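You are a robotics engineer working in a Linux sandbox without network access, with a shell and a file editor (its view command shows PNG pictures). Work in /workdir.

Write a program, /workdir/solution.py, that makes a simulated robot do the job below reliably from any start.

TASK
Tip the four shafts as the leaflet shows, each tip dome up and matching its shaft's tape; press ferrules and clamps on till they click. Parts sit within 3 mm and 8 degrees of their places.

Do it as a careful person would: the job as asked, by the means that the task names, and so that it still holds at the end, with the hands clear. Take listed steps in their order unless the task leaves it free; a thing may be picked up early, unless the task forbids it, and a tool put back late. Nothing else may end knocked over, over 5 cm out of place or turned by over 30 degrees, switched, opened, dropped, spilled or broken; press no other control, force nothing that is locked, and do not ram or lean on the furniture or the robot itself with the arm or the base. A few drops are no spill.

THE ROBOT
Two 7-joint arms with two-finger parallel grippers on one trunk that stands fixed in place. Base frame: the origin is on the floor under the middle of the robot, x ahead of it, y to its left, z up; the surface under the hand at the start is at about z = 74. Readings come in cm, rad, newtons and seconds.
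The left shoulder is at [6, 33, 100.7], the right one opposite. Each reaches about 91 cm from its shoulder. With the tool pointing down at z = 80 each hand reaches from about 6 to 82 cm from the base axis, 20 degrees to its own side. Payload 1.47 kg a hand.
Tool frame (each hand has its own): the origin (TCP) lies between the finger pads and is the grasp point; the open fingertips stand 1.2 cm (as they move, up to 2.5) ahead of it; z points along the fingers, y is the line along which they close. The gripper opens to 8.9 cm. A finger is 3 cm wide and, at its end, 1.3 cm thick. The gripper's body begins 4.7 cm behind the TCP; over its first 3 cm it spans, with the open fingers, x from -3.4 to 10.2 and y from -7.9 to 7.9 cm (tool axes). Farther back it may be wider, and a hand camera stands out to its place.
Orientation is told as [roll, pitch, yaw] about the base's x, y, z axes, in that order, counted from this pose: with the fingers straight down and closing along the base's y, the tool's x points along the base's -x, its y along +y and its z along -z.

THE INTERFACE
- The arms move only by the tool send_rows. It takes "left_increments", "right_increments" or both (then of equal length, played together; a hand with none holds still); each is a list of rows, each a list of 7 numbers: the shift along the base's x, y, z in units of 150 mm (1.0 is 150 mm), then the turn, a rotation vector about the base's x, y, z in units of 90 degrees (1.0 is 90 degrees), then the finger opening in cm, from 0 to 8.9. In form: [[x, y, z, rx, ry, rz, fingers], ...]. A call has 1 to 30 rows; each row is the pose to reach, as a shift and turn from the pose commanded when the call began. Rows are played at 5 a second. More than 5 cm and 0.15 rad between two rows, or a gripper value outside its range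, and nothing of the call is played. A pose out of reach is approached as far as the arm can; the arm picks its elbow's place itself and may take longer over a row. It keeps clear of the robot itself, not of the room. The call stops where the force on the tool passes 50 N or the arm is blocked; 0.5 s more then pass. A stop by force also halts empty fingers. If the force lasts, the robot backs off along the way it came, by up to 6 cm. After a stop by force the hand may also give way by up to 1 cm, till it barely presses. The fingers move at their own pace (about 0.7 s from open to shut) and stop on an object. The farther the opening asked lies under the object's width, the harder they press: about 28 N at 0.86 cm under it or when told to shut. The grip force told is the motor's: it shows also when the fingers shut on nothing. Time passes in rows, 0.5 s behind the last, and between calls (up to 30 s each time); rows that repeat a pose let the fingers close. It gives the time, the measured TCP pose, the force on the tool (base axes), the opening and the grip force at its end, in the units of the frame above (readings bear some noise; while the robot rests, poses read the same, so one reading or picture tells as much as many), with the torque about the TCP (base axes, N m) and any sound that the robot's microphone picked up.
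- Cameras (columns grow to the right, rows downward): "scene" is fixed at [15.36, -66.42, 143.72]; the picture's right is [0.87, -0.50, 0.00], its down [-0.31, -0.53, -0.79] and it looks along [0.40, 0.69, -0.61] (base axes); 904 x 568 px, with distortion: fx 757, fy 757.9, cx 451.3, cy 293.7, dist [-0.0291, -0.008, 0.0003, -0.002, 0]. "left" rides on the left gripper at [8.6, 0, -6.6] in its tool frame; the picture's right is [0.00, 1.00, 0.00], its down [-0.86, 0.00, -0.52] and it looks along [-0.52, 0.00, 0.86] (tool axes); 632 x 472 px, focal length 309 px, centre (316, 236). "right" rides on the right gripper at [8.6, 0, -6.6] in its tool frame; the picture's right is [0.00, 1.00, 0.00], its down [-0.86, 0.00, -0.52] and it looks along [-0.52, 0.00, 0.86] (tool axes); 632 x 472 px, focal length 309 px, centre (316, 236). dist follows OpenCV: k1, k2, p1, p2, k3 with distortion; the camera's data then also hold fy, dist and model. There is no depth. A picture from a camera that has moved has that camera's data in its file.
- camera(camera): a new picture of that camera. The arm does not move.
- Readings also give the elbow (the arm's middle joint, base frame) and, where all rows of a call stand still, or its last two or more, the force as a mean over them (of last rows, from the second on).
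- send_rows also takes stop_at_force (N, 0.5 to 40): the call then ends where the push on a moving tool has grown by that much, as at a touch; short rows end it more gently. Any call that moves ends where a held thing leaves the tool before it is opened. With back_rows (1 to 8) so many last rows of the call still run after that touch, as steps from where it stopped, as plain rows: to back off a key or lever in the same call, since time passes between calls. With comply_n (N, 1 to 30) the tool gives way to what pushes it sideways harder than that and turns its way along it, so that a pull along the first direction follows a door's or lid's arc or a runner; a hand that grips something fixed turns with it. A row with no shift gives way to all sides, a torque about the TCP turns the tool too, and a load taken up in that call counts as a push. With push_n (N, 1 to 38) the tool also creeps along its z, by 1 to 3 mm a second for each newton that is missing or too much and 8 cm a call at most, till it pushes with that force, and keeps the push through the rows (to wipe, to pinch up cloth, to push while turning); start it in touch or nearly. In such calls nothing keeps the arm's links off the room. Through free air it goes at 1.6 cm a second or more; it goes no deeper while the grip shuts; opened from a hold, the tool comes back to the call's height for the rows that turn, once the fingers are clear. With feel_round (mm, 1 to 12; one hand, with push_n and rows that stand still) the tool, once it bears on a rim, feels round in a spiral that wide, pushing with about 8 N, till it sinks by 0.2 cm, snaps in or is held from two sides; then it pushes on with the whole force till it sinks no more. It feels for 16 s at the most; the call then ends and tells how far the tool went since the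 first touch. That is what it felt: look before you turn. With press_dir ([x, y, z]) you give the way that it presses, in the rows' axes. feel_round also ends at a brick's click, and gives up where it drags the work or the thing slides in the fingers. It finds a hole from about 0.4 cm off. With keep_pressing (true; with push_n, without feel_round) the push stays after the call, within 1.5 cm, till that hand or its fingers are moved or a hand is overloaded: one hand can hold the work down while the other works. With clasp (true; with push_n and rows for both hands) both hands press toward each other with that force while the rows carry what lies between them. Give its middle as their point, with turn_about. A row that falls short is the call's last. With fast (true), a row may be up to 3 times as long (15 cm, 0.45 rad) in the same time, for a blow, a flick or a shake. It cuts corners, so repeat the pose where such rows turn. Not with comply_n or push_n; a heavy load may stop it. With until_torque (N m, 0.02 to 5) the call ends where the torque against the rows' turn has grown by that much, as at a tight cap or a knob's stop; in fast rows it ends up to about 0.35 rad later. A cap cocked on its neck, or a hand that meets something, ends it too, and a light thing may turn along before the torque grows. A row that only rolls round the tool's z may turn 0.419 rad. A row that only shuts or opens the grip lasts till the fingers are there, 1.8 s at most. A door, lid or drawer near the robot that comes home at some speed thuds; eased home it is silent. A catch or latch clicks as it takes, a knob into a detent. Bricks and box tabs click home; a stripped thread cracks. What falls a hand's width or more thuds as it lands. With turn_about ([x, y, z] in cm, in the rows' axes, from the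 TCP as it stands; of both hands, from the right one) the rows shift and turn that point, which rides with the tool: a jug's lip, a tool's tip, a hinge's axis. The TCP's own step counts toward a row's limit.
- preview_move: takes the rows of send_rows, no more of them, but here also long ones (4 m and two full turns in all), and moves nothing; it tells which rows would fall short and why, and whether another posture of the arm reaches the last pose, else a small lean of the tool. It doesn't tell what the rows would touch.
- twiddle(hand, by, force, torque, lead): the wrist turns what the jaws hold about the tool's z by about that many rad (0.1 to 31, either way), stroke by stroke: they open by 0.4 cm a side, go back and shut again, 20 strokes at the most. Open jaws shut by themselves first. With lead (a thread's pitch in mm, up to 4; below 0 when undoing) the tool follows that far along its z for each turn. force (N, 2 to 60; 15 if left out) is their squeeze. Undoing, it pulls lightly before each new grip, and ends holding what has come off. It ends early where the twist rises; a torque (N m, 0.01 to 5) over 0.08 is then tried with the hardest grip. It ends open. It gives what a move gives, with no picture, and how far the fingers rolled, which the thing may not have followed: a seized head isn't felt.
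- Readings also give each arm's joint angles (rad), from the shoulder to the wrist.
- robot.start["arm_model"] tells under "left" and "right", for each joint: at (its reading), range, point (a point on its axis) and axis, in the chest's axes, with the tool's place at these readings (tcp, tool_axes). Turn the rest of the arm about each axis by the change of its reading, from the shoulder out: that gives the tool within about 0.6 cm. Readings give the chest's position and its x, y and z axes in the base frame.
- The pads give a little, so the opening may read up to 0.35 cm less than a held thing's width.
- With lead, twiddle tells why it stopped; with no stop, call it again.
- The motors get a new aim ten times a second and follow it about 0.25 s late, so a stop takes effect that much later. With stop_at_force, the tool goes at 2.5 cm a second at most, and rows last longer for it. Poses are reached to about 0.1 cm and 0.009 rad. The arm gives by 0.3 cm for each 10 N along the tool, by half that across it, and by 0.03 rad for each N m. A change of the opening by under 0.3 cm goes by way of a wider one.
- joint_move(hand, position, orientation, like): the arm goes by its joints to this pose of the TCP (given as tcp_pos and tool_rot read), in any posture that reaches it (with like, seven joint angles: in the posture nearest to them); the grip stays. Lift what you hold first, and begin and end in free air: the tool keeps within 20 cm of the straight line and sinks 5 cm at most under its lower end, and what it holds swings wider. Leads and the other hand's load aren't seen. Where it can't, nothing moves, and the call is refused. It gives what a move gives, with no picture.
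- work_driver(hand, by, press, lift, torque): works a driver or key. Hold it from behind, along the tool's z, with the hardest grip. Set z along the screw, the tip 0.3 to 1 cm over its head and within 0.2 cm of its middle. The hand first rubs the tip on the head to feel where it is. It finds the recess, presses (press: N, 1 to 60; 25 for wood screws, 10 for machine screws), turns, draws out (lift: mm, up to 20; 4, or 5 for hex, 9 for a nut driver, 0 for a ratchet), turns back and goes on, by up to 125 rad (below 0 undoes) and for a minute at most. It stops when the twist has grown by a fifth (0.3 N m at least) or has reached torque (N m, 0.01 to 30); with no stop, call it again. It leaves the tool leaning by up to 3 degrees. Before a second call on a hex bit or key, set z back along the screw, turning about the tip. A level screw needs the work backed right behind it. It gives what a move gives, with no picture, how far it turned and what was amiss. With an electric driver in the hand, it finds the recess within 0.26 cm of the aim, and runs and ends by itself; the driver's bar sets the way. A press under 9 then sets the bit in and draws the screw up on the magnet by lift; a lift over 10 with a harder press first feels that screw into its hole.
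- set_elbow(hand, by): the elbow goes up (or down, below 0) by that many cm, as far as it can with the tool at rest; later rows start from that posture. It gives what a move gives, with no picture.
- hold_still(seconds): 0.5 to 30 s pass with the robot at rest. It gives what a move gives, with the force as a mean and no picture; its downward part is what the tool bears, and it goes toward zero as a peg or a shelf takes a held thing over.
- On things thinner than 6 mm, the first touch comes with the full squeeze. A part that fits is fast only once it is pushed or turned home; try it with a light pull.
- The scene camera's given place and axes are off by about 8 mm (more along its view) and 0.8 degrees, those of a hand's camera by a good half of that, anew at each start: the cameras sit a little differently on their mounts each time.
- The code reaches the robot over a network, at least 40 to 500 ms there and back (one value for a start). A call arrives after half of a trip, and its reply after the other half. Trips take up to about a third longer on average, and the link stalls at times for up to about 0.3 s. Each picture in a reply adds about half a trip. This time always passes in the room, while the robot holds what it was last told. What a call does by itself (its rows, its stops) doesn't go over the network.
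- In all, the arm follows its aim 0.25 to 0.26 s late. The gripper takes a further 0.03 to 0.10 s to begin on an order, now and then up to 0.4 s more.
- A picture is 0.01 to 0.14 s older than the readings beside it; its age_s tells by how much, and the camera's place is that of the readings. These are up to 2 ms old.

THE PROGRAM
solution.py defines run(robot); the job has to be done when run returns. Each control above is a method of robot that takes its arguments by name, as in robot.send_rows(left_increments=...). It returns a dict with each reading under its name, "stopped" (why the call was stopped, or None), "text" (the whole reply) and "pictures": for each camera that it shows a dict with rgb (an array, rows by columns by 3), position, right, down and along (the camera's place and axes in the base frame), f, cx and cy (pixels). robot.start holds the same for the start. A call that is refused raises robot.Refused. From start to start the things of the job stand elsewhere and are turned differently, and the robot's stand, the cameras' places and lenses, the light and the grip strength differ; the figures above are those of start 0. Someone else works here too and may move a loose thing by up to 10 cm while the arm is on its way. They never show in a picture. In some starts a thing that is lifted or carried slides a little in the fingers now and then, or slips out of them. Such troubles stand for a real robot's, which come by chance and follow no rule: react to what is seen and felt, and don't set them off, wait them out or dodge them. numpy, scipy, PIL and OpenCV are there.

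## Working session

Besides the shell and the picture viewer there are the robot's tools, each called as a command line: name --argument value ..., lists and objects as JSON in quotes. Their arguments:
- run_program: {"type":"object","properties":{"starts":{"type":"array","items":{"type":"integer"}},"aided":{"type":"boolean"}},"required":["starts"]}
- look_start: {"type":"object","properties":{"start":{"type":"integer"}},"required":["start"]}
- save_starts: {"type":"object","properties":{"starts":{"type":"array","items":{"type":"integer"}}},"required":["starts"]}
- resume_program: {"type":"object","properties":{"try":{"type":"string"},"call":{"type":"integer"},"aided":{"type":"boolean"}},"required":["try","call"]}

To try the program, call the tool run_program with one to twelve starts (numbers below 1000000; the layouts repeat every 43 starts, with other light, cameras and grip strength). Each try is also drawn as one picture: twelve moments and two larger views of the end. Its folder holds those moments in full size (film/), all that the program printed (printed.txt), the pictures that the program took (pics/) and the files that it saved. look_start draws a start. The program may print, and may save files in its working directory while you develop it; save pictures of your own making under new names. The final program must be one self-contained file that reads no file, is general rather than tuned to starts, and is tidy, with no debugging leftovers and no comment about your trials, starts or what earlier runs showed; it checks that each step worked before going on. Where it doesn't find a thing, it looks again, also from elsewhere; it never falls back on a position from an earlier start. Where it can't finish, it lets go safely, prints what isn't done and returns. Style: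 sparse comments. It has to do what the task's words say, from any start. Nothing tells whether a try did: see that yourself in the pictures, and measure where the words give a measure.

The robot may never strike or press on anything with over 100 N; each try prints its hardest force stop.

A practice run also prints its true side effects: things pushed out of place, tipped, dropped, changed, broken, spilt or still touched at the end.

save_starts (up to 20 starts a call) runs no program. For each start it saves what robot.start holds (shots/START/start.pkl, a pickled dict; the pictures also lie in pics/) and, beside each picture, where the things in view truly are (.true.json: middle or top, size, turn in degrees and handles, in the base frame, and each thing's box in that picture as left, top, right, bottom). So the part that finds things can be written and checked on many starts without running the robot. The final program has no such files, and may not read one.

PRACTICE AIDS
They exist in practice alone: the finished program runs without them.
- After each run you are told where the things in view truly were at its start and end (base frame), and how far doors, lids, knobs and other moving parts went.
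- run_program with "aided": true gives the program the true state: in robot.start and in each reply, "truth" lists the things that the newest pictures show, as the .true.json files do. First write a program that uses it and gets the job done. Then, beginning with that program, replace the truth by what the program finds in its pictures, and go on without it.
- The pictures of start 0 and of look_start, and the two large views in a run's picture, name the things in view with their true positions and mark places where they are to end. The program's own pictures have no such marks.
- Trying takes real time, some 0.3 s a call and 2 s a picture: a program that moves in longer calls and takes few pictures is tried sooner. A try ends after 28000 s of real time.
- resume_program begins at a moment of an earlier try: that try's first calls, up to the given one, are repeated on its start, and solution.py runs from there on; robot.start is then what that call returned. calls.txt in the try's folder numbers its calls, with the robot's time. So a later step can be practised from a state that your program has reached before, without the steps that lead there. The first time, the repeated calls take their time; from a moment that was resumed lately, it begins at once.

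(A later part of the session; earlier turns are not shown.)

run_program --starts '[2,15,19,7]' --aided true

```text
start 2: the program ran to its end; ended at 1657 s after 1051 calls; force stops 0; side effects: none; picture: runs/019_start2/film.png
truly, at the start (base frame, cm): blue cue tip middle [32.3, 5.4, 75.8], turned -107.0 degrees; brown cue tip middle [29.9, 11.4, 75.4], turned -101.0 degrees; green cue tip middle [36.8, 18.8, 75.4], turned 118.0 degrees; black cue tip middle [35.2, -4.7, 74.4], turned 84.0 degrees; white ferrule middle [43.4, 23.4, 74.9], turned -47.0 degrees; orange tip clamp middle [35.2, 6.1, 77.3], turned 91.0 degrees; white ferrule middle [27.3, 17.5, 74.9], turned -101.0 degrees; orange tip clamp middle [38.5, 13.4, 77.3], turned -109.0 degrees; white ferrule middle [45.5, 11.7, 74.9], turned 162.0 degrees; orange tip clamp middle [26.3, -1.8, 76.3], turned 146.0 degrees; white ferrule middle [25.9, 9.6, 74.9], turned 158.0 degrees; orange tip clamp middle [37.1, 24.7, 76.3], turned -59.0 degrees; black rubber wheel middle [45.3, 29.3, 74.5], turned -90.0 degrees; brass thumb nut middle [41.3, 34.5, 74.7], turned -90.0 degrees; brass thumb nut middle [37.3, 29.3, 74.7], turned -90.0 degrees; black rubber wheel middle [49.3, 34.5, 74.5], turned -90.0 degrees
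truly, at the end (base frame, cm): blue cue tip middle [32.3, 5.4, 75.8], turned -107.0 degrees; brown cue tip middle [33.5, 11.4, 75.4], turned 100.0 degrees; green cue tip middle [49.3, 6.5, 82.1], turned -169.0 degrees; black cue tip middle [49.3, -0.5, 82.1], turned 123.0 degrees; white ferrule middle [49.3, 6.5, 80.8], turned 112.0 degrees; orange tip clamp middle [35.2, 6.1, 77.3], turned 91.0 degrees; white ferrule middle [49.3, 13.5, 80.8], turned 77.0 degrees; orange tip clamp middle [38.7, 13.3, 77.3], turned -102.0 degrees; white ferrule middle [49.3, -0.5, 80.8], turned -17.0 degrees; orange tip clamp middle [26.3, -1.8, 76.3], turned 146.0 degrees; white ferrule middle [49.3, 20.5, 80.8], turned -21.0 degrees; orange tip clamp middle [37.1, 24.7, 76.3], turned -59.0 degrees; black bar inlay middle [32.8, -42.1, 75.3], turned -1.0 degrees; red dot inlay middle [37.3, -39.5, 75.3], turned 82.0 degrees; purple diamond inlay middle [32.8, -36.9, 75.3], turned 100.0 degrees; teal bar inlay middle [37.3, -34.3, 75.3], turned 3.0 degrees
oing on after trouble: it found no way there; nothing moved
Going on after trouble: it found no way there; nothing moved
Going on after trouble: it found no way there; nothing moved
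Going on after trouble: it found no way there; nothing moved
Going on after trouble: it found no way there; nothing moved
Going on after trouble: it found no way there; nothing moved
Going on after trouble: it found no way there; nothing moved
Going on after trouble: it found no way there; nothing moved
Going on after trouble: it found no way there; nothing moved
Going on after trouble: it found no way there; nothing moved
Going on after trouble: it found no way there; nothing moved
Going on after trouble: it found no way there; nothing moved
Going on after trouble: it found no way there; nothing moved
Going on after trouble: it found no way there; nothing moved
Going on after trouble: it found no way there; nothing moved
Going on after trouble: it found no way there; nothing moved
Going on after trouble: it found no way there; nothing moved
Going on after trouble: it found no way there; nothing moved
Going on after trouble: it found no way there; nothing moved
Going on after trouble: it found no way there; nothing moved
Going on after trouble: it found no way there; nothing moved
Going on after trouble: it found no way there; nothing moved
Going on after trouble: it found no way there; nothing moved
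Going on after trouble: it found no way there; nothing moved
Going on after trouble: it found no way there; nothing moved
Going on after trouble: it found no way there; nothing moved
Going on after trouble: it found no way there; nothing moved
Going on after trouble: it found no way there; nothing moved
Going on after trouble: it found no way there; nothing moved
Going on after trouble: it found no way there; nothing moved
Going on after trouble: it found no way there; nothing moved
Going on after trouble: it found no way there; nothing moved
Going on after trouble: it found no way there; nothing moved
Going on after trouble: it found no way there; nothing moved
Going on after trouble: it found no way there; nothing moved
Going on after trouble: it found no way there; nothing moved
Going on after trouble: it found no way there; nothing moved
Not done: the shaft with the black tape lacks its clamp
Not done: the shaft with the green tape lacks its clamp
Not done: the shaft with the brown tape lacks its brown tip, clamp
Not done: the shaft with the blue tape lacks its blue tip, clamp

start 15: the program ran to its end; ended at 2044 s after 1377 calls; force stops 0; side effects: none; picture: runs/019_start15/film.png
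truly, at the start (base frame, cm): blue cue tip middle [40.7, 2.3, 76.1], turned 55.0 degrees; brown cue tip middle [36.8, 1.4, 75.4], turned -107.0 degrees; green cue tip middle [36.5, -2.2, 75.7], turned 23.0 degrees; black cue tip middle [26.7, 4.8, 74.4], turned 86.0 degrees; white ferrule middle [39.4, -6.7, 74.9], turned -14.0 degrees; orange tip clamp middle [55.7, 4.3, 76.3], turned 58.0 degrees; white ferrule middle [27.9, -10.0, 74.9], turned -17.0 degrees; orange tip clamp middle [28.2, 19.0, 76.3], turned -165.0 degrees; white ferrule middle [33.2, 5.3, 75.9], turned -132.0 degrees; orange tip clamp middle [44.6, 3.5, 76.3], turned 79.0 degrees; white ferrule middle [34.2, -10.4, 74.9], turned 119.0 degrees; orange tip clamp middle [44.5, -2.6, 76.3], turned -141.0 degrees; red arrow inlay middle [37.3, -18.5, 75.3], turned -86.0 degrees; black bar inlay middle [32.8, -15.9, 75.3], turned -6.0 degrees; red arrow inlay middle [37.3, -23.7, 75.3], turned -101.0 degrees; purple diamond inlay middle [32.8, -21.1, 75.3], turned 96.0 degrees
truly, at the end (base frame, cm): blue cue tip middle [49.3, 15.5, 82.1], turned 56.0 degrees; brown cue tip middle [49.3, 8.5, 82.1], turned -78.0 degrees; green cue tip middle [49.3, 1.5, 82.1], turned -31.0 degrees; orange tip clamp middle [49.3, 8.5, 81.3], turned 68.0 degrees; white ferrule middle [49.3, 15.5, 80.8], turned -117.0 degrees; orange tip clamp middle [49.3, 15.5, 81.3], turned 15.0 degrees; white ferrule middle [49.3, 1.5, 80.8], turned 28.0 degrees; orange tip clamp middle [49.3, 1.5, 81.3], turned -101.0 degrees; white ferrule middle [49.3, 8.5, 80.8], turned 28.0 degrees; black bar inlay middle [32.8, -47.1, 75.3], turned -1.0 degrees; purple diamond inlay middle [32.8, -41.9, 75.3], turned 100.0 degrees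; red dot inlay middle [37.3, -44.5, 75.3], turned 82.0 degrees; teal bar inlay middle [37.3, -39.3, 75.3], turned 3.0 degrees; black dot inlay middle [32.8, -36.7, 75.3], turned 87.0 degrees; teal bar inlay middle [37.3, -34.1, 75.3], turned -10.0 degrees; teal lozenge inlay middle [32.8, -31.5, 75.3], turned -82.0 degrees
Going on after trouble: it found no way there; nothing moved
All four shafts are tipped and clamped.

start 19: the program ran to its end; ended at 2897 s after 1605 calls; force stops 0; side effects: none; picture: runs/019_start19/film.png
truly, at the start (base frame, cm): blue cue tip middle [26.6, 11.0, 74.4], turned 49.0 degrees; brown cue tip middle [37.5, 19.1, 74.4], turned -16.0 degrees; green cue tip middle [26.9, 2.4, 74.4], turned 174.0 degrees; black cue tip middle [38.2, -1.8, 75.4], turned -173.0 degrees; white ferrule middle [41.6, 20.5, 74.9], turned 39.0 degrees; orange tip clamp middle [45.1, 11.0, 76.5], turned -145.0 degrees; white ferrule middle [26.2, -6.5, 74.9], turned 95.0 degrees; orange tip clamp middle [42.2, -9.7, 76.3], turned 121.0 degrees; white ferrule middle [41.7, 14.9, 75.9], turned -94.0 degrees; orange tip clamp middle [36.1, -10.1, 76.3], turned -28.0 degrees; white ferrule middle [42.1, 6.8, 75.9], turned 97.0 degrees; orange tip clamp middle [31.6, -9.6, 75.1], turned 0.0 degrees; finished inlay sample middle [54.8, -31.5, 77.4], turned -90.0 degrees; pocketed maple blank middle [45.3, -31.5, 76.4], turned -90.0 degrees; red arrow inlay middle [37.3, -23.7, 75.3], turned -101.0 degrees; red arrow inlay middle [37.3, -18.5, 75.3], turned -86.0 degrees
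truly, at the end (base frame, cm): blue cue tip middle [49.4, 15.5, 82.1], turned 124.0 degrees; brown cue tip middle [49.3, 8.5, 82.1], turned 30.0 degrees; green cue tip middle [49.3, 1.5, 82.1], turned -169.0 degrees; white ferrule middle [49.3, 8.5, 80.8], turned -50.0 degrees; orange tip clamp middle [49.3, 8.5, 81.3], turned -144.0 degrees; white ferrule middle [49.3, 15.5, 80.8], turned -104.0 degrees; orange tip clamp middle [49.3, -5.5, 81.3], turned 21.0 degrees; white ferrule middle [49.3, 1.5, 80.8], turned -173.0 degrees; orange tip clamp middle [49.3, 1.5, 81.3], turned -126.0 degrees; white ferrule middle [49.3, -5.5, 80.8], turned -43.0 degrees; orange tip clamp middle [49.3, 15.5, 81.3], turned -131.0 degrees; black bar inlay middle [32.8, -47.1, 75.3], turned -1.0 degrees; purple diamond inlay middle [32.8, -41.9, 75.3], turned 100.0 degrees; red dot inlay middle [37.3, -44.5, 75.3], turned 82.0 degrees; teal bar inlay middle [37.3, -39.3, 75.3], turned 3.0 degrees; black dot inlay middle [32.8, -36.7, 75.3], turned 87.0 degrees
Going on after trouble: the grip missed
Going on after trouble: a move was stopped: stopped in row 7 (left hand): the held thing left the tool; the commanded pose is now the measured one
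All four shafts are tipped and clamped.

start 7: the program ran to its end; ended at 2504 s after 1571 calls; force stops 0; side effects: none; picture: runs/019_start7/film.png
truly, at the start (base frame, cm): blue cue tip middle [31.9, -9.5, 75.4], turned -57.0 degrees; brown cue tip middle [39.7, 12.7, 74.4], turned 25.0 degrees; green cue tip middle [22.0, 6.2, 74.4], turned -43.0 degrees; black cue tip middle [23.0, -8.7, 74.4], turned -176.0 degrees; white ferrule middle [33.3, -13.3, 74.9], turned 69.0 degrees; orange tip clamp middle [37.2, -14.3, 76.3], turned -119.0 degrees; white ferrule middle [21.8, -15.3, 74.9], turned -38.0 degrees; orange tip clamp middle [34.4, 1.5, 77.3], turned -54.0 degrees; white ferrule middle [24.1, 13.9, 74.9], turned -53.0 degrees; orange tip clamp middle [32.2, 14.8, 76.3], turned 81.0 degrees; white ferrule middle [35.2, 9.1, 75.9], turned 132.0 degrees; orange tip clamp middle [27.6, -12.7, 76.3], turned -174.0 degrees; red arrow inlay middle [32.3, -23.5, 75.3], turned -86.0 degrees; red arrow inlay middle [32.3, -28.7, 75.3], turned -101.0 degrees; pocketed maple blank middle [40.3, -36.5, 76.4], turned -90.0 degrees; finished inlay sample middle [49.8, -36.5, 77.4], turned -90.0 degrees
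truly, at the end (base frame, cm): blue cue tip middle [44.3, 10.5, 82.1], turned -10.0 degrees; brown cue tip middle [44.3, 3.5, 82.1], turned -57.0 degrees; white ferrule middle [44.3, -10.5, 80.8], turned 167.0 degrees; orange tip clamp middle [44.3, -10.5, 81.3], turned -31.0 degrees; orange tip clamp middle [44.3, -3.5, 81.3], turned 125.0 degrees; orange tip clamp middle [44.3, 3.5, 81.3], turned -99.0 degrees; white ferrule middle [44.3, -3.5, 80.8], turned -177.0 degrees; orange tip clamp middle [44.3, 10.5, 81.3], turned 9.0 degrees; purple diamond inlay middle [27.8, -46.9, 75.3], turned 100.0 degrees; red dot inlay middle [32.3, -49.5, 75.3], turned 82.0 degrees; black bar inlay middle [27.8, -52.1, 75.3], turned -1.0 degrees; teal bar inlay middle [32.3, -44.3, 75.3], turned 3.0 degrees; black dot inlay middle [27.8, -41.7, 75.3], turned 87.0 degrees; teal bar inlay middle [32.3, -39.1, 75.3], turned -10.0 degrees; teal lozenge inlay middle [27.8, -36.5, 75.3], turned -82.0 degrees; pocketed maple blank middle [40.3, -36.5, 76.4], turned -90.0 degrees
Going on after trouble: the fingers met something
Going on after trouble: a move was stopped: stopped in row 2 (right hand): the arm was blocked (arm near the robot's body); the commanded pose is now the measured one
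Going on after trouble: it found no way there; nothing moved
Going on after trouble: it found no way there; nothing moved
Going on after trouble: it found no way there; nothing moved
Going on after trouble: it found no way there; nothing moved
Going on after trouble: it found no way there; nothing moved
Going on after trouble: it found no way there; nothing moved
Going on after trouble: it found no way there; nothing moved
Going on after trouble: it found no way there; nothing moved
Going on after trouble: it found no way there; nothing moved
Going on after trouble: it found no way there; nothing moved
Going on after trouble: it found no way there; nothing moved
Going on after trouble: it found no way there; nothing moved
Going on after trouble: it found no way there; nothing moved
Going on after trouble: it found no way there; nothing moved
Going on after trouble: it found no way there; nothing moved
Going on after trouble: a move was stopped: out of reach
All four shafts are tipped and clamped.
```

```bash
cd /workdir; python3 dev/report.py 019 | uniq | cut -c1-260 | awk '!/found no way/ || c++<6'; for s in 2 15 7; do echo == $s; grep -n -m1 "found no way" -B9 -A7 runs/019_start$s/log.txt | cut -c1-200; done; grep -h untwist runs/01[79]*/log.txt | uniq -c
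```

```text
# 019_start15 pics 253 {'stock': 2, 'ready': 1, 'untwist': 4, 'preview': 2, 'plan move': 16, 'make room': 0, 'slide': 0} ['black', 'green', 'brown', 'blue'] 
   {'blue': ([49.3, 15.5, 82.1], 0), 'brown': ([49.3, 8.5, 82.1], 0), 'green': ([49.3, 1.5, 82.1], 0), 'black': ([49.3, -5.5, 82.1], 0)}
    1 1 890.7 TROUBLE it found no way there; nothing moved
   clamps ['f1.6', 'e3.63', 'f1.6', 'e3.63', 'f1.6', 'e3.6', 'f1.6', 'e3.61'] intruder 0.0
   All four shafts are tipped and clamped.
# 019_start19 pics 295 {'stock': 4, 'ready': 1, 'untwist': 7, 'preview': 0, 'plan move': 21, 'make room': 0, 'slide': 1} ['black', 'green', 'brown', 'blue'] 
   {'blue': ([49.4, 15.5, 82.1], 0), 'brown': ([49.3, 8.5, 82.1], 0), 'green': ([49.3, 1.5, 82.1], 0), 'black': ([49.3, -5.5, 82.1], 0)}
    1 1 858.7 TROUBLE the grip missed
    2 3 2673.4 TROUBLE a move was stopped: stopped in row 7 (left hand): the held thing left the tool; the commanded pose is now the measured one
   clamps ['f0.92', 'p2.92', 'e3.42', 'f1.6', 'e3.44', 'f0.26', 'p2.19', 'e3.54', 'f0.87', 'p2.9', 'e3.38'] intruder 0.01
   All four shafts are tipped and clamped.
# 019_start2 pics 137 {'stock': 1, 'ready': 1, 'untwist': 122, 'preview': 24, 'plan move': 11, 'make room': 0, 'slide': 0} ['black', 'green', 'brown', 'blue'] 
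   {'blue': ([32.3, 5.4, 75.8], 40), 'brown': ([31.5, 24.3, 74.7], 90), 'green': ([49.3, 6.5, 82.1], 0), 'black': ([49.3, -0.5, 82.1], 0)}
    1 2 1366.8 TROUBLE a move was stopped: out of reach
    1 2 1418.4 TROUBLE it found no way there; nothing moved
    1 2 1422.8 TROUBLE it found no way there; nothing moved
    1 2 1424.5 TROUBLE it found no way there; nothing moved
    1 2 1426.3 TROUBLE it found no way there; nothing moved
    1 2 1428.1 TROUBLE it found no way there; nothing moved
   clamps [] intruder 0.0
   Not done: the shaft with the blue tape lacks its blue tip, clamp
# 019_start7 pics 289 {'stock': 5, 'ready': 1, 'untwist': 20, 'preview': 8, 'plan move': 17, 'make room': 0, 'slide': 1} ['black', 'green', 'brown', 'blue'] 
   {'blue': ([44.3, 10.5, 82.1], 0), 'brown': ([44.3, 3.5, 82.1], 0), 'green': ([44.3, -3.5, 82.1], 0), 'black': ([44.3, -10.5, 82.1], 0)}
    1 1 852.7 TROUBLE the fingers met something
    1 1 1016.5 TROUBLE a move was stopped: stopped in row 2 (right hand): the arm was blocked (arm near the robot's body); the commanded pose is now the measured one
    1 2 1427.3 TROUBLE a move was stopped: out of reach
   clamps ['f0.14', 'p2.16', 'e3.25', 'f1.6', 'e3.37', 'f0.32', 'p2.14', 'e3.46', 'f1.6', 'e3.51'] intruder 0.01
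   All four shafts are tipped and clamped.
== 2
480-plan move True 0.61 [30.17 24.08 76.83  0.06  5.  ] [-1.1  0.   2.2] gap 0.16 -63.68 [ 35.52  10.52  77.67 150.   -58.68] [36.65  9.87 75.34] [0. 0. 1.]
481-    [pic 135] [30.17 24.08 83.5   0.06  5.  ] [1.234, -0.972, -1.012, 2.943, -1.005, 1.047, -2.053]
482-  intruder 0.0
483-    [pic 136] [30.17 24.08 78.64  0.06  5.  ] [1.326, -0.785, -1.241, 2.96, -1.196, 0.824, -1.965]
484-hover [-0.28  0.07  0.  ] 0.5 [-0.08 -0.04 -0.12] <brown [31.5, 24.3, 74.7] 90>
485-  grip 1.32 17.0 [ 0.4 -0.5 -0.4] -0.03
486-TROUBLE a move was stopped: out of reach
487-===== 1 2 1418.4
488-untwist [ 2.91 -0.84 -2.11  3.01  0.39 -1.55 -0.59]
489:TROUBLE it found no way there; nothing moved
490-===== 1 2 1422.8
491-untwist [ 2.21 -1.01 -0.73  2.78  1.46 -1.31 -1.4 ]
492-TROUBLE it found no way there; nothing moved
493-===== 1 2 1424.5
494-untwist [ 2.21 -1.01 -0.73  2.78  1.46 -1.31 -1.4 ]
495-TROUBLE it found no way there; nothing moved
496-===== 1 2 1426.3
== 15
359-plan move True 1.24 [ 47.84   1.58  84.51 180.   -60.  ] [-1.3  0.   2.3] gap 0.07 75.0 [ 35.61  19.51  76.8  180.    15.  ] [33.76 19.51 74.67] [-1.  0. -0.]
360-    [pic 107] [ 47.84   1.58  86.51 180.   -60.  ] [1.407, 0.22, -0.576, 2.37, -1.833, 0.649, 2.52]
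361-    [pic 108] [ 47.84   1.58  85.72 180.   -60.  ] [1.401, 0.248, -0.569, 2.363, -1.847, 0.644, 2.55]
362-hover [-0.05 -0.06  0.  ] 0.65 [-0.18 -0.02 -0.1 ] <green [49.3, 1.5, 82.1] 180>
363-  grip 1.36 12.0 [ 0.4 -0.5 -0.6] 0.0
364-  rows {'stop_at_force': 4} 886.1 [35.73 19.62 76.78] [-0.1  0.6  0.9] [' row 7 : asked']
365-  set down True [ 0.02  0.   -0.02  0.    0.  ]
366-===== 1 1 890.7
367-untwist [ 1.52 -0.24 -1.14  2.5  -0.14  0.99  0.51]
368:TROUBLE it found no way there; nothing moved
369-===== 1 1 895.2
370-    [pic 109] [ 31.16  22.36  88.4   90.   -40.51] [1.054, -1.63, -1.421, 2.885, -0.934, 1.166, -0.853]
371-    [pic 110] [ 47.16  22.34  88.4   90.   -40.49] [1.614, -1.527, -1.489, 2.356, -0.976, 1.091, -0.859]
372-    [pic 111] [ 47.15  13.97  88.88  90.   -31.49] [1.874, -1.354, -1.471, 2.332, -1.052, 1.019, -0.6]
373-    [pic 112] [ 31.15  13.99  88.88  90.   -31.51] [1.487, -1.438, -1.309, 2.85, -1.066, 1.007, -0.436]
374-    [pic 113] [ 31.13   5.53  89.61  90.   -22.51] [1.946, -1.145, -1.258, 2.665, -1.065, 0.937, -0.106]
375-    [pic 114] [ 47.13   5.5   89.61  90.   -22.49] [2.201, -1.145, -1.497, 2.19, -1.033, 1.016, -0.398]
== 7
405-  intruder 0.0
406-    [pic 122] [  32.76   -5.86   79.78 -147.06  -45.  ] [-1.623, -0.34, 2.656, 3.004, 0.281, -0.881, 0.279]
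407-hover [-0.04 -0.08  0.  ] 0.69 [ 0.11 -0.08  0.13] <green [33.5, -5.4, 75.7] 90>
408-  grip 1.31 16.5 [-0.3  0.3 -0.3] 0.07
409-  rows {} 1057.8 [32.7  -5.99 80.38] [ 0.3 -0.2 -0.4] [" row 2 : the arm was blocked (arm near the robot's body)"]
410-TROUBLE a move was stopped: stopped in row 2 (right hand): the arm was blocked (arm near the robot's body); the commanded pose is now the measured one
411-===== 1 1 1057.8
412-untwist [-1.77 -0.07  2.89  3.03  0.55 -0.74 -0.02]
413-  rows {} 1060.5 [32.69 -5.77 84.14] [ 1.  -0.6 -0.6] [" row 2 : the arm was blocked (arm near the robot's body)"]
414:TROUBLE it found no way there; nothing moved
415-===== 1 1 1060.5
416-untwist [-1.74 -0.05  2.86  3.02  0.57 -0.73 -0.03]
417-  rows {} 1061.7 [32.68 -5.77 84.12] [-0.8 -0.3 -0.2] [" row 1 : the arm was blocked (arm near the robot's body)"]
418-TROUBLE it found no way there; nothing moved
419-===== 1 1 1061.7
420-untwist [-1.74 -0.05  2.86  3.02  0.57 -0.73 -0.03]
421-  rows {} 1062.8 [32.68 -5.78 84.12] [-0.6  0.  -0.5] [" row 1 : the arm was blocked (arm near the robot's body)"]
      1 untwist [ 1.52  0.37 -0.64  2.21 -0.15  0.42 -2.07]
      1 untwist [ 1.52  0.45 -0.89  1.85  0.66  0.95 -1.25]
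      1 untwist [ 1.76  0.42 -1.33  2.25 -2.71 -0.37  0.18]
      1 untwist [-1.84 -0.35  2.29  2.17 -0.11  0.73 -1.52]
      1 untwist [-1.81 -0.65  2.14  1.96  0.26  0.79 -1.83]
      1 untwist [ 2.8   0.36 -1.93  2.39  0.69  0.81 -1.16]
      1 untwist [ 1.69  0.44 -1.19  1.48  0.55  1.6  -2.2 ]
      1 untwist [-1.69 -0.16  1.98  2.35  0.13  0.92 -0.34]
      1 untwist [-1.79 -0.79  2.2   1.7   0.34  0.96 -1.72]
      1 untwist [ 1.51  0.33 -0.9   1.48  0.41  1.55 -2.11]
      1 untwist [-0.71 -0.2   1.38  2.52  0.82  0.79  1.08]
      1 untwist [-0.53 -0.58  1.86  2.48 -0.8   0.73  2.3 ]
      1 untwist [ 1.52 -0.16 -0.59  2.43  0.09  0.65 -0.71]
      1 untwist [ 1.52 -0.24 -1.14  2.5  -0.14  0.99  0.51]
      1 untwist [ 2.42 -0.93 -1.36  2.37 -0.98  1.02  0.05]
      1 untwist [ 1.51 -0.8  -1.15  2.8  -1.09  0.87 -2.16]
      1 untwist [ 1.53  0.35 -0.93  1.47  0.43  1.56 -2.12]
      1 untwist [-0.99 -0.48  1.73  2.34  0.59  0.81 -2.03]
      1 untwist [ 0.84  0.73  0.56  2.31  1.35 -1.35 -0.28]
      1 untwist [ 1.24  0.56 -0.61  1.79 -2.81 -0.92  1.54]
      1 untwist [ 1.51  0.73 -1.07  1.83 -2.44 -1.02  1.21]
      1 untwist [ 1.11  0.98 -0.72  1.26 -2.64 -1.45  2.73]
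      1 untwist [-1.43 -0.48  2.08  2.06  0.41  1.16 -0.36]
      1 untwist [ 1.54 -0.36 -0.71  2.57 -0.12  0.67 -0.64]
      1 untwist [ 1.99  0.63 -1.31  2.33 -1.11  0.06 -1.13]
      1 untwist [ 1.8  -0.26 -0.71  2.94 -1.81  1.05  2.65]
      1 untwist [ 2.91 -0.84 -2.11  3.01  0.39 -1.55 -0.59]
    117 untwist [ 2.21 -1.01 -0.73  2.78  1.46 -1.31 -1.4 ]
      1 untwist [ 2.19  0.74 -0.57  2.86  1.29 -0.65  0.53]
      1 untwist [ 1.86 -0.13 -0.78  2.39  0.04  0.63 -0.52]
      1 untwist [-1.4  -0.5   2.33  1.93  0.35  1.16 -0.3 ]
      1 untwist [-1.2  -0.78  1.75  1.86 -2.08 -1.19  1.77]
      1 untwist [-1.77 -0.07  2.89  3.03  0.55 -0.74 -0.02]
      4 untwist [-1.74 -0.05  2.86  3.02  0.57 -0.73 -0.03]
     11 untwist [-1.74 -0.05  2.85  3.02  0.57 -0.73 -0.03]
      1 untwist [-1.22 -0.69  1.83  1.86 -2.17 -1.11  1.84]
```

```bash
cd /workdir; ls; ls dev runs | head -100; wc -l src/*; cat dev/build.sh
```

```text
dev
pics
runs
shots
solution.py
src
start0
dev:
ba.py
build.sh
cases.py
collect.py
crops.py
dev.py
exp1.py
exp2.py
exp3.py
exp4.py
geo.py
kin.py
lib0.py
load.py
meas.py
mont.py
ortho.py
report.py
show.sh
spoil.py
sub.py

runs:
003_start0
004_start14
004_start23
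004_start27
004_start4
005_start4
006_start4
007_start4
008_start4
009_start17
009_start27
010_start1
010_start11
010_start13
010_start14
010_start15
010_start19
010_start2
010_start23
010_start28
010_start3
010_start7
010_start8
011_start29
012_start29
013_start29
013_start3
014_start3
015_start27
015_start3
015_start4
015_start8
016_start13
017_start13
017_start14
017_start17
017_start28
018_start17
019_start15
019_start19
019_start2
019_start7
   95 src/a_core.py
  294 src/b_hand.py
   61 src/c_shapes.py
   62 src/d_space.py
  160 src/e_station.py
  197 src/f_parts.py
  257 src/g_bench.py
  200 src/h_grasp.py
  151 src/i_handle.py
  371 src/j_job.py
 1848 total
#!/bin/bash
# build.sh [dev files]: joins src/*.py (and the dev files) into solution.py; without any, the DEV lines are dropped
cd /workdir; python3 - "$@" <<'P'
import glob,sys
s='\n\n\n'.join(open(f).read().strip('\n') for f in sorted(glob.glob('src/*.py'))+sys.argv[1:])+'\n'
if len(sys.argv)==1: s=''.join(l for l in s.splitlines(True) if '# DEV' not in l)
compile(s,'solution.py','exec'); open('solution.py','w').write(s); print(s.count('\n'),'lines')
P
python3 -m pyflakes solution.py 2>/dev/null
```

```bash
cd /workdir; cat src/a_core.py src/b_hand.py
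```

```text
"""Tips four cue shafts: ferrules first, then the tips by tape colour, then the clamps."""
import functools
import heapq
import itertools

import cv2
import numpy as np
from scipy.spatial.transform import Rotation

# Lengths are in cm and angles in degrees. A hand's pose is (x, y, z, yaw, tilt): its fingers
# close along a level line, and a positive tilt lowers its camera.
UP = np.array([0.0, 0.0, 1.0])
TOOL_DOWN = np.diag([-1.0, 1.0, -1.0])
OPEN = 8.9
CAMERA_AT = np.array([8.6, 0.0, -6.6])
CAMERA_PITCH = 31.1
# Straight stretches of an open finger's outline as its camera sees it, in tool axes.
FINGER_OUTLINE = np.array([
    [[-1.45, 4.44, -1.70], [-1.45, 4.44, 0.60]],
    [[-1.00, 4.44, 1.13], [1.00, 4.44, 1.13]],
    [[1.47, 4.72, 1.11], [1.47, 5.00, 1.11]],
    [[1.52, 5.14, 0.70], [1.52, 5.14, -0.20]],
    [[1.02, 5.605, -0.30], [1.02, 5.605, -2.30]]])
# Joint angles with the elbow out in front, from which the whole work place is in easy reach.
EASY_POSTURE = [-0.6, 0.7, 1.3, 1.9, -0.5, 1.3, -0.6]
rng = np.random.default_rng(0)


class Trouble(Exception):
    """A step did not go as planned."""


class OutOfReach(Trouble):
    """The hand in use cannot get where it is needed."""


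def unit(v):
    return v / (np.linalg.norm(v, axis=-1, keepdims=True) + 1e-12)


def turn(yaw):
    c, s = np.cos(np.radians(yaw)), np.sin(np.radians(yaw))
    return np.array([[c, -s, 0], [s, c, 0], [0, 0, 1]])


def tool_axes(yaw, tilt):
    c, s = np.cos(np.radians(tilt)), np.sin(np.radians(tilt))
    return turn(yaw) @ np.array([[c, 0, -s], [0, 1, 0], [s, 0, c]]) @ TOOL_DOWN


def heading(v):
    return np.degrees(np.arctan2(v[1], v[0]))


def finger_reach(width):
    """How far the fingertips stand ahead of the TCP."""
    return np.sqrt(30.25 - (width / 2 - 0.9) ** 2) - 3.0


def maximise(score, start, spread, rounds=16, size=120):
    """Cross-entropy search; score takes an array with one candidate in each row."""
    mean, spread = np.array(start, float), np.array(spread, float)
    cover = np.eye(len(mean))
    for _ in range(rounds):
        steps = rng.standard_normal((size, len(mean))) @ np.linalg.cholesky(cover).T
        steps[0] = 0
        best = steps[np.argsort(-score(mean + steps * spread))[:size // 7]]
        cover = 0.4 * cover + 0.6 * best.T @ best / len(best) + 1e-8 * np.eye(len(mean))
        mean = mean + best.mean(0) * spread
    return mean, float(score(mean[None])[0])


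def sample(image, pixels):
    """Bilinear lookup at (column, row) positions; zero outside the picture."""
    flat = np.clip(pixels, -9, 9999).astype(np.float32).reshape(-1, 2)
    padded = np.zeros((-(-len(flat) // 1024) * 1024, 2), np.float32)
    padded[:len(flat)] = flat
    found = cv2.remap(image, padded.reshape(-1, 1024, 2), None, cv2.INTER_LINEAR)
    return found.reshape(len(padded), -1)[:len(flat)].reshape(pixels.shape[:-1] + image.shape[2:])


def blur(image, sigma):
    return cv2.GaussianBlur(image, (0, 0), sigma)


def cheapest(options, surcharge, limit=np.inf):
    """Yields (cost, option) pairs, cheapest first; each option's surcharge is only worked out when needed."""
    heap = [(cost, k, False, option) for k, (cost, option) in enumerate(options)]
    heapq.heapify(heap)
    while heap and heap[0][0] < limit:
        cost, k, final, option = heapq.heappop(heap)
        if final:
            yield cost, option
        else:
            heapq.heappush(heap, (cost + surcharge(option), k, True, option))
def ramp(x, zero, one):
    return np.clip((x - zero) / (one - zero), 0, 1)


# By log(red / green), log(green / blue) and log(red), once the board's wood has this colour:
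BOARD_COLOUR = np.array([0.73, 0.66, 0.52])
COLOURS = {
    "ferrule": lambda a, b, red: ramp(b - 0.6 * a, 0.14, 0.06) * ramp(a, 0.4, 0.25) * ramp(red, -1.6, -0.25) ** 2,
    "clamp": lambda a, b, red: ramp(a, 0.24, 0.32) * ramp(b, 0.18, 0.28) * ramp(red + 1.6 * a, -0.05, 0.15),
    "blue": lambda a, b, red: ramp(a, -0.05, -0.3) * ramp(b, -0.05, -0.25),
    "green": lambda a, b, red: ramp(a, -0.05, -0.3) * ramp(b, 0.15, 0.35),
    "black": lambda a, b, red: ramp(red, -1.0, -1.35) * ramp(np.hypot(a, b), 0.45, 0.2),
    "brown": lambda a, b, red: ramp(a, 0.27, 0.35) * ramp(a, 0.7, 0.55) * ramp(b, 0.22, 0.34) * ramp(red + 1.6 * a, 0.25, 0.05)}
TIP_COLOURS = ("blue", "brown", "green", "black")


class View:
    """A hand camera's picture, with the corrected place of the camera."""

    def __init__(self, picture, hand):
        given = Rotation.from_matrix(np.array([picture[k] for k in ("right", "down", "along")]).T).as_matrix()
        self.axes = given @ Rotation.from_rotvec(hand.mount[3:]).as_matrix()
        self.eye = picture["position"] + given @ hand.mount[:3]
        self.tool = given @ camera_in_tool().T
        self.tcp = picture["position"] - self.tool @ CAMERA_AT
        self.focal = picture["f"]
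        self.centre = np.array([picture["cx"], picture["cy"]]) - 0.5
        self.rgb = (picture["rgb"] * hand.gains / 255).astype(np.float32)
        self.likenesses = {}
        smooth = blur(self.rgb, 0.8)
        self.slope = [cv2.Sobel(smooth, -1, *order) / 8 for order in ((1, 0), (0, 1))]
        self.clear = np.ones(self.rgb.shape[:2], np.float32)
        width = picture["opening"]
        for side, (thick, start, end) in itertools.product((1, -1), ((0.8, 0, 1.5), (1.3, 1, 5.5), (2.6, 4, 6))):
            corners = np.array(list(itertools.product(
                (-1.55, 1.55), side * (width / 2 + np.array([0, thick])), finger_reach(width) - np.array([start, end]))))
            outline = cv2.convexHull(self.project(self.tcp + corners @ self.tool.T).astype(np.float32))
            cv2.fillConvexPoly(self.clear, np.round(outline).astype(np.int32), 0)
        self.clear = cv2.erode(self.clear, np.ones((3, 3)))
        self.depth = np.full(self.clear.shape, 999, np.float32)

    def hide_behind(self, boxes):
        """From now on, what lies behind these boxes counts as unseen."""
        rows, columns = self.clear.shape
        pixels = np.dstack(np.meshgrid(np.arange(columns), np.arange(rows)))
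        rays = np.dstack([(pixels - self.centre) / self.focal, np.ones((rows, columns))]).astype(np.float32) @ self.axes.T.astype(np.float32)
        self.depth[:] = 999
        for box in boxes:
            self.depth = np.minimum(self.depth, box.hit(self.eye, rays))
        self.depth = cv2.erode(self.depth, np.ones((3, 3)))

    def project(self, points):
        d = (points - self.eye) @ self.axes
        return self.focal * d[..., :2] / np.maximum(d[..., 2:], 0.1) + self.centre

    def sees(self, points, slip=0.0):
        pixels = self.project(points) + slip
        return sample(self.clear, pixels) * (sample(self.depth, pixels) > (points - self.eye) @ self.axes[:, 2] - 0.7)

    def colour(self, points):
        return sample(self.rgb, self.project(points))

    def features(self):
        """Rays in the camera's axes toward distinctive spots, and their descriptions."""
        grey = (255 * np.clip(self.rgb.mean(2), 0, 1)).astype(np.uint8)
        spots, descriptions = cv2.SIFT_create(1500, contrastThreshold=0.015).detectAndCompute(grey, self.clear.astype(np.uint8))
        pixels = np.array([spot.pt for spot in spots]).reshape(-1, 2) - 0.25
        return unit(np.column_stack([(pixels - self.centre) / self.focal, np.ones(len(pixels))])), descriptions

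    def likeness(self, kind):
        """How much each pixel looks like a part of this kind, from 0 to 1."""
        if kind not in self.likenesses:
            red, green, blue = np.log(blur(self.rgb, 0.6) + 0.04).transpose(2, 0, 1)
            self.likenesses[kind] = COLOURS[kind](red - green, green - blue, red).astype(np.float32)
        return self.likenesses[kind]

    def match(self, contour, kind=None, slip=0.0):
        """For each candidate contour: how well the picture bears it out, and how much of it shows."""
        points, steps, outward = contour
        pixels = self.project(points)
        along = (self.project(points + 0.01 * steps) - pixels) * 100
        length = np.sqrt((along ** 2).sum(-1))
        across = along[..., ::-1] * [1, -1] / (length[..., None] + 1e-9)
        pixels = pixels + slip
        weight = length * self.sees(points, slip)
        slope = sample(self.slope[0], pixels) * across[..., :1] + sample(self.slope[1], pixels) * across[..., 1:]
        slope = np.sqrt((slope ** 2).sum(-1))
        value = np.sqrt(slope / (slope + 0.25))
        if kind:
            image, out = self.likeness(kind), across * outward[..., None]
            value += 0.15 * sum(sample(image, pixels - gap * out) - sample(image, pixels + gap * out) for gap in (1.3, 3.5))
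        return (value * weight).sum(-1), weight.sum(-1)


def camera_in_tool():
    c, s = np.cos(np.radians(CAMERA_PITCH)), np.sin(np.radians(CAMERA_PITCH))
    return np.array([[0, 1, 0], [-c, 0, -s], [-s, 0, c]]).T


def align(views, mount_play=(1e-4, 1e-6)):
    """Corrects the views' places so that the features they share agree.

    Returns the features' positions and the correction that is common to all views."""
    found = [view.features() for view in views]
    pairs, rays = [], []
    for i, j in itertools.combinations(range(len(views)), 2):
        if min(len(found[i][0]), len(found[j][0])) > 8 and np.linalg.norm(views[i].eye - views[j].eye) > 3:
            matches = [m for m, rival in cv2.BFMatcher().knnMatch(found[i][1], found[j][1], k=2) if m.distance < 0.75 * rival.distance]
            pairs += [(i, j)] * len(matches)
            rays += [(found[i][0][m.queryIdx], found[j][0][m.trainIdx]) for m in matches]
    if len(pairs) < 20:
        return np.zeros((0, 3)), np.zeros(6)
    pairs, rays, rows = np.array(pairs), np.array(rays), np.arange(len(pairs))
    given_eyes, given_axes = np.array([view.eye for view in views]), np.array([view.axes for view in views])
    prior = np.vstack([np.tile(np.repeat([0.05, 0.0012], 3), (len(views), 1)), np.repeat(mount_play, 3)]).ravel()
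    change = np.zeros((len(views) + 1, 6))
    for tolerance in np.geomspace(2 + 12 * mount_play[0], 0.25, 14) / views[0].focal:
        eyes = given_eyes + np.einsum("nij,nj->ni", given_axes, change[:-1, :3] + change[-1, :3])
        axes = given_axes @ Rotation.from_rotvec(change[:-1, 3:] + change[-1, 3:]).as_matrix()
        first, second = np.einsum("nkij,nkj->kni", axes[pairs], rays)
        base, normal = eyes[pairs[:, 1]] - eyes[pairs[:, 0]], np.cross(first, second)
        ranges = [(np.cross(base, ray) * normal).sum(1) / ((normal ** 2).sum(1) + 1e-9) for ray in (second, first)]
        points = eyes[pairs[:, 0]] + ranges[0][:, None] * first
        levers = np.cross(first, np.cross(second, base)), np.cross(second, np.cross(base, first))
        scale = tolerance * np.sqrt((levers[0] ** 2 + levers[1] ** 2).sum(1))
        miss = (base * normal).sum(1) / scale
        weight = (np.minimum(*ranges) > 6) * (np.maximum(*ranges) < 70) / (1 + (miss / 2) ** 2) ** 2
        slopes = np.zeros((len(pairs),) + change.shape)
        for k, sign in enumerate((-1, 1)):
            slopes[rows, pairs[:, k]] = np.einsum("nij,nki->nkj", axes[pairs[:, k]], np.stack([sign * normal, levers[k]], 1)).reshape(-1, 6)
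        slopes[:, -1] = slopes.sum(1)
        slopes = slopes.reshape(len(pairs), -1) / scale[:, None]
        change -= np.linalg.solve((slopes.T * weight) @ slopes + np.diag(prior ** -2),
                                  slopes.T @ (weight * miss) + change.ravel() / prior ** 2).reshape(-1, 6)
    for view, eye, turned in zip(views, eyes, axes):
        view.eye, view.axes = eye, turned
    return points[weight > 0.5], change[-1]


def fit_mount(hand, pictures):
    """Finds the camera's turn on its mount from the scene, and its shift from the outline of the open fingers."""
    brightest = dict(pictures[0], rgb=np.max([picture["rgb"] for picture in pictures], 0))
    outline = np.concatenate([FINGER_OUTLINE, FINGER_OUTLINE * [1, -1, 1]])
    steps = np.repeat(outline[:, 1] - outline[:, 0], 12, 0) / 12
    points = np.repeat(outline[:, 0], 12, 0) + steps * np.tile(np.arange(12) + 0.5, len(outline))[:, None]

    def score(shifts):
        moved = view.tcp + (points - shifts[:, None] @ camera_in_tool().T) @ view.tool.T
        return agreement([view], lambda _: (moved, steps @ view.tool.T, None))

    for play in (0.5, 0.03):
        hand.mount = hand.mount + align([View(picture, hand) for picture in pictures], (play, 0.01))[1]
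        view = View(brightest, hand)
        view.clear[:] = 1
        fits = [maximise(score, np.zeros(3), play * np.array([0.3, 0.4, 0.8]), size=300) for _ in range(3)]
        hand.mount[:3] += max(fits, key=lambda fit: fit[1])[0]


def between(start, path, step, angle):
    """Poses along a path, at most step and angle apart."""
    poses = []
    for pose in np.array(path, float):
        change = pose - start
        count = max(1, int(np.ceil(max(np.linalg.norm(change[:3]) / step, np.linalg.norm(change[3:]) / angle))))
        poses += [start + change * (k + 1) / count for k in range(count)]
        start = pose
    return poses


class Hand:
    def __init__(self, robot, side):
        self.robot, self.side = robot, side
        self.left = 1 if side == "left" else -1
        self.mount, self.gains, self.ready = np.zeros(6), np.ones(3), False
        self.width, self.grasp, self.held_width, self.snapped = OPEN, None, 0.0, False
        self.reading, self.offsets = robot.start, []
        self.pose, self.axes = np.zeros(5), np.eye(3)
        self.sync()

    def read(self, name):
        return np.array(self.reading[f"{self.side}_{name}"])

    @property
    def opening(self):
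        return float(self.read("width"))

    @property
    def twisted(self):
        """Whether the arm has drifted into a posture in which its joints soon meet their ends."""
        swivel, lean, _, _, _, wrist, _ = self.read("joint angles")
        return wrist < 0 or swivel > 1.5 or (lean < 0 and swivel < -0.5)

    def untwist(self):
        """Goes by the joints from high above the table to the easy posture."""
        self.reading = self.heed(self.robot.joint_move(
            hand=self.side, position=[40, 10 * self.left, 106], orientation=[0, 0, self.left * np.pi / 2], like=EASY_POSTURE))
        self.pose[3], self.axes = 90 * self.left, np.eye(3)
        self.sync()

    def sync(self):
        """Takes the measured pose for the commanded one."""
        self.pose[:3], self.offsets = self.read("tcp_pos"), []
        axes = Rotation.from_euler("xyz", self.read("tool_rot")).as_matrix() @ TOOL_DOWN
        if np.abs(axes - self.axes).max() > 0.02:
            self.axes = axes
            self.pose[3] += (heading(axes[:, 1]) - self.pose[3] + 90) % 360 - 180
            self.pose[4] = np.degrees(np.arctan2(-axes[2, 0], -axes[2, 2]))

    def trim(self):
        """Corrects the commanded position by the latest readings taken in free air."""
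        if self.offsets:
            mean = np.mean(self.offsets[-8:], 0)
            self.pose[:3] += mean
            self.offsets = [offset - mean for offset in self.offsets[-8:]]

    def unwound(self, yaw):
        """The equal yaw that lies within the wrist's travel."""
        return self.left * ((self.left * yaw + 75) % 360 - 75)

    def rows(self, poses):
        turns = Rotation.from_matrix([tool_axes(*pose[3:]) @ self.axes.T for pose in poses]).as_rotvec() / (np.pi / 2)
        for k in range(1, len(turns)):
            turns[k] = min(turns[k], turns[k] - 4 * unit(turns[k]), key=lambda way: np.linalg.norm(way - turns[k - 1]))
        return {self.side + "_increments": [
            [*map(float, (pose[:3] - self.pose[:3]) / 15), *map(float, rot), float(self.width)] for pose, rot in zip(poses, turns)]}

    def heed(self, reply):
        self.snapped |= any(line.startswith("heard") and "snap" in line for line in reply["text"].splitlines())
        return reply

    def can_follow(self, path):
        try:
            text = self.heed(self.robot.preview_move(**self.rows(between(self.pose, path, 60, 60))))["text"]
        except self.robot.Refused:
            return False
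        if "short" in text: note("  preview", path[-1], text[:200])  # DEV
        return "short" not in text

    def follow(self, path, step=4.0, hold=1, **options):
        """Plays the path; returns why it was stopped, or None."""
        poses = between(self.pose, path, step, 7) + [np.array(path[-1], float)] * hold
        for first in range(0, len(poses), 24):
            some = poses[first:first + 24]
            self.reading = self.heed(self.robot.send_rows(**self.rows(some), **options))
            if self.reading["stopped"] or "heard" in self.reading["text"] or "push_n" in options: note("  rows", options, self.reading["t"], self.read("tcp_pos"), self.read("force"), brief(self.reading["text"]))  # DEV
            self.pose, self.axes = some[-1].copy(), tool_axes(*some[-1][3:])
            stopped = self.reading["stopped"] or ("out of reach" in self.reading["text"] and "out of reach")
            if stopped or "push_n" in options:
                self.sync()
            elif np.linalg.norm(self.read("force")) < 2.5:
                self.offsets.append(self.read("tcp_pos") - self.pose[:3])
            if stopped:
                return stopped
        return None

    def move(self, path, **options):
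        if stopped := self.follow(path, **options):
            raise Trouble(f"a move was stopped: {stopped}")

    def shift(self, by, **options):
        self.move([self.pose + [*by, 0, 0]], **options)

    def lower(self, by, step=0.15, force=4):
        """Goes down until something is touched, and says whether it was."""
        start = self.pose.copy()
        stopped = self.follow([start - [0, 0, by, 0, 0]], step=step, hold=0, stop_at_force=force)
        if stopped and "as much as was asked" not in stopped:
            raise Trouble(f"a move was stopped: {stopped}")
        self.pose[:2], push = start[:2], self.read("force")[2]
        if push > force:
            self.shift(0.03 * (push - 1) * UP)
        return bool(stopped) or push > force

    def press(self, force, rows=3, **options):
        """Pushes along the fingers; returns how high the TCP then is."""
        self.follow([self.pose], hold=rows, push_n=force, **options)
        return self.pose[2]

    def grip(self, width):
        self.width = min(width, OPEN)
        self.follow([self.pose], hold=1)
        return self.opening

    def picture(self):
        reply = self.heed(self.robot.camera(camera=self.side))
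        keep(self, reply)  # DEV
        return dict(reply["pictures"][self.side], opening=self.opening)

    def look(self):
        return View(self.picture(), self)


def camera_pose(eye, yaw, tilt):
    return np.array([*(eye - tool_axes(yaw, tilt) @ CAMERA_AT), yaw, tilt])
```

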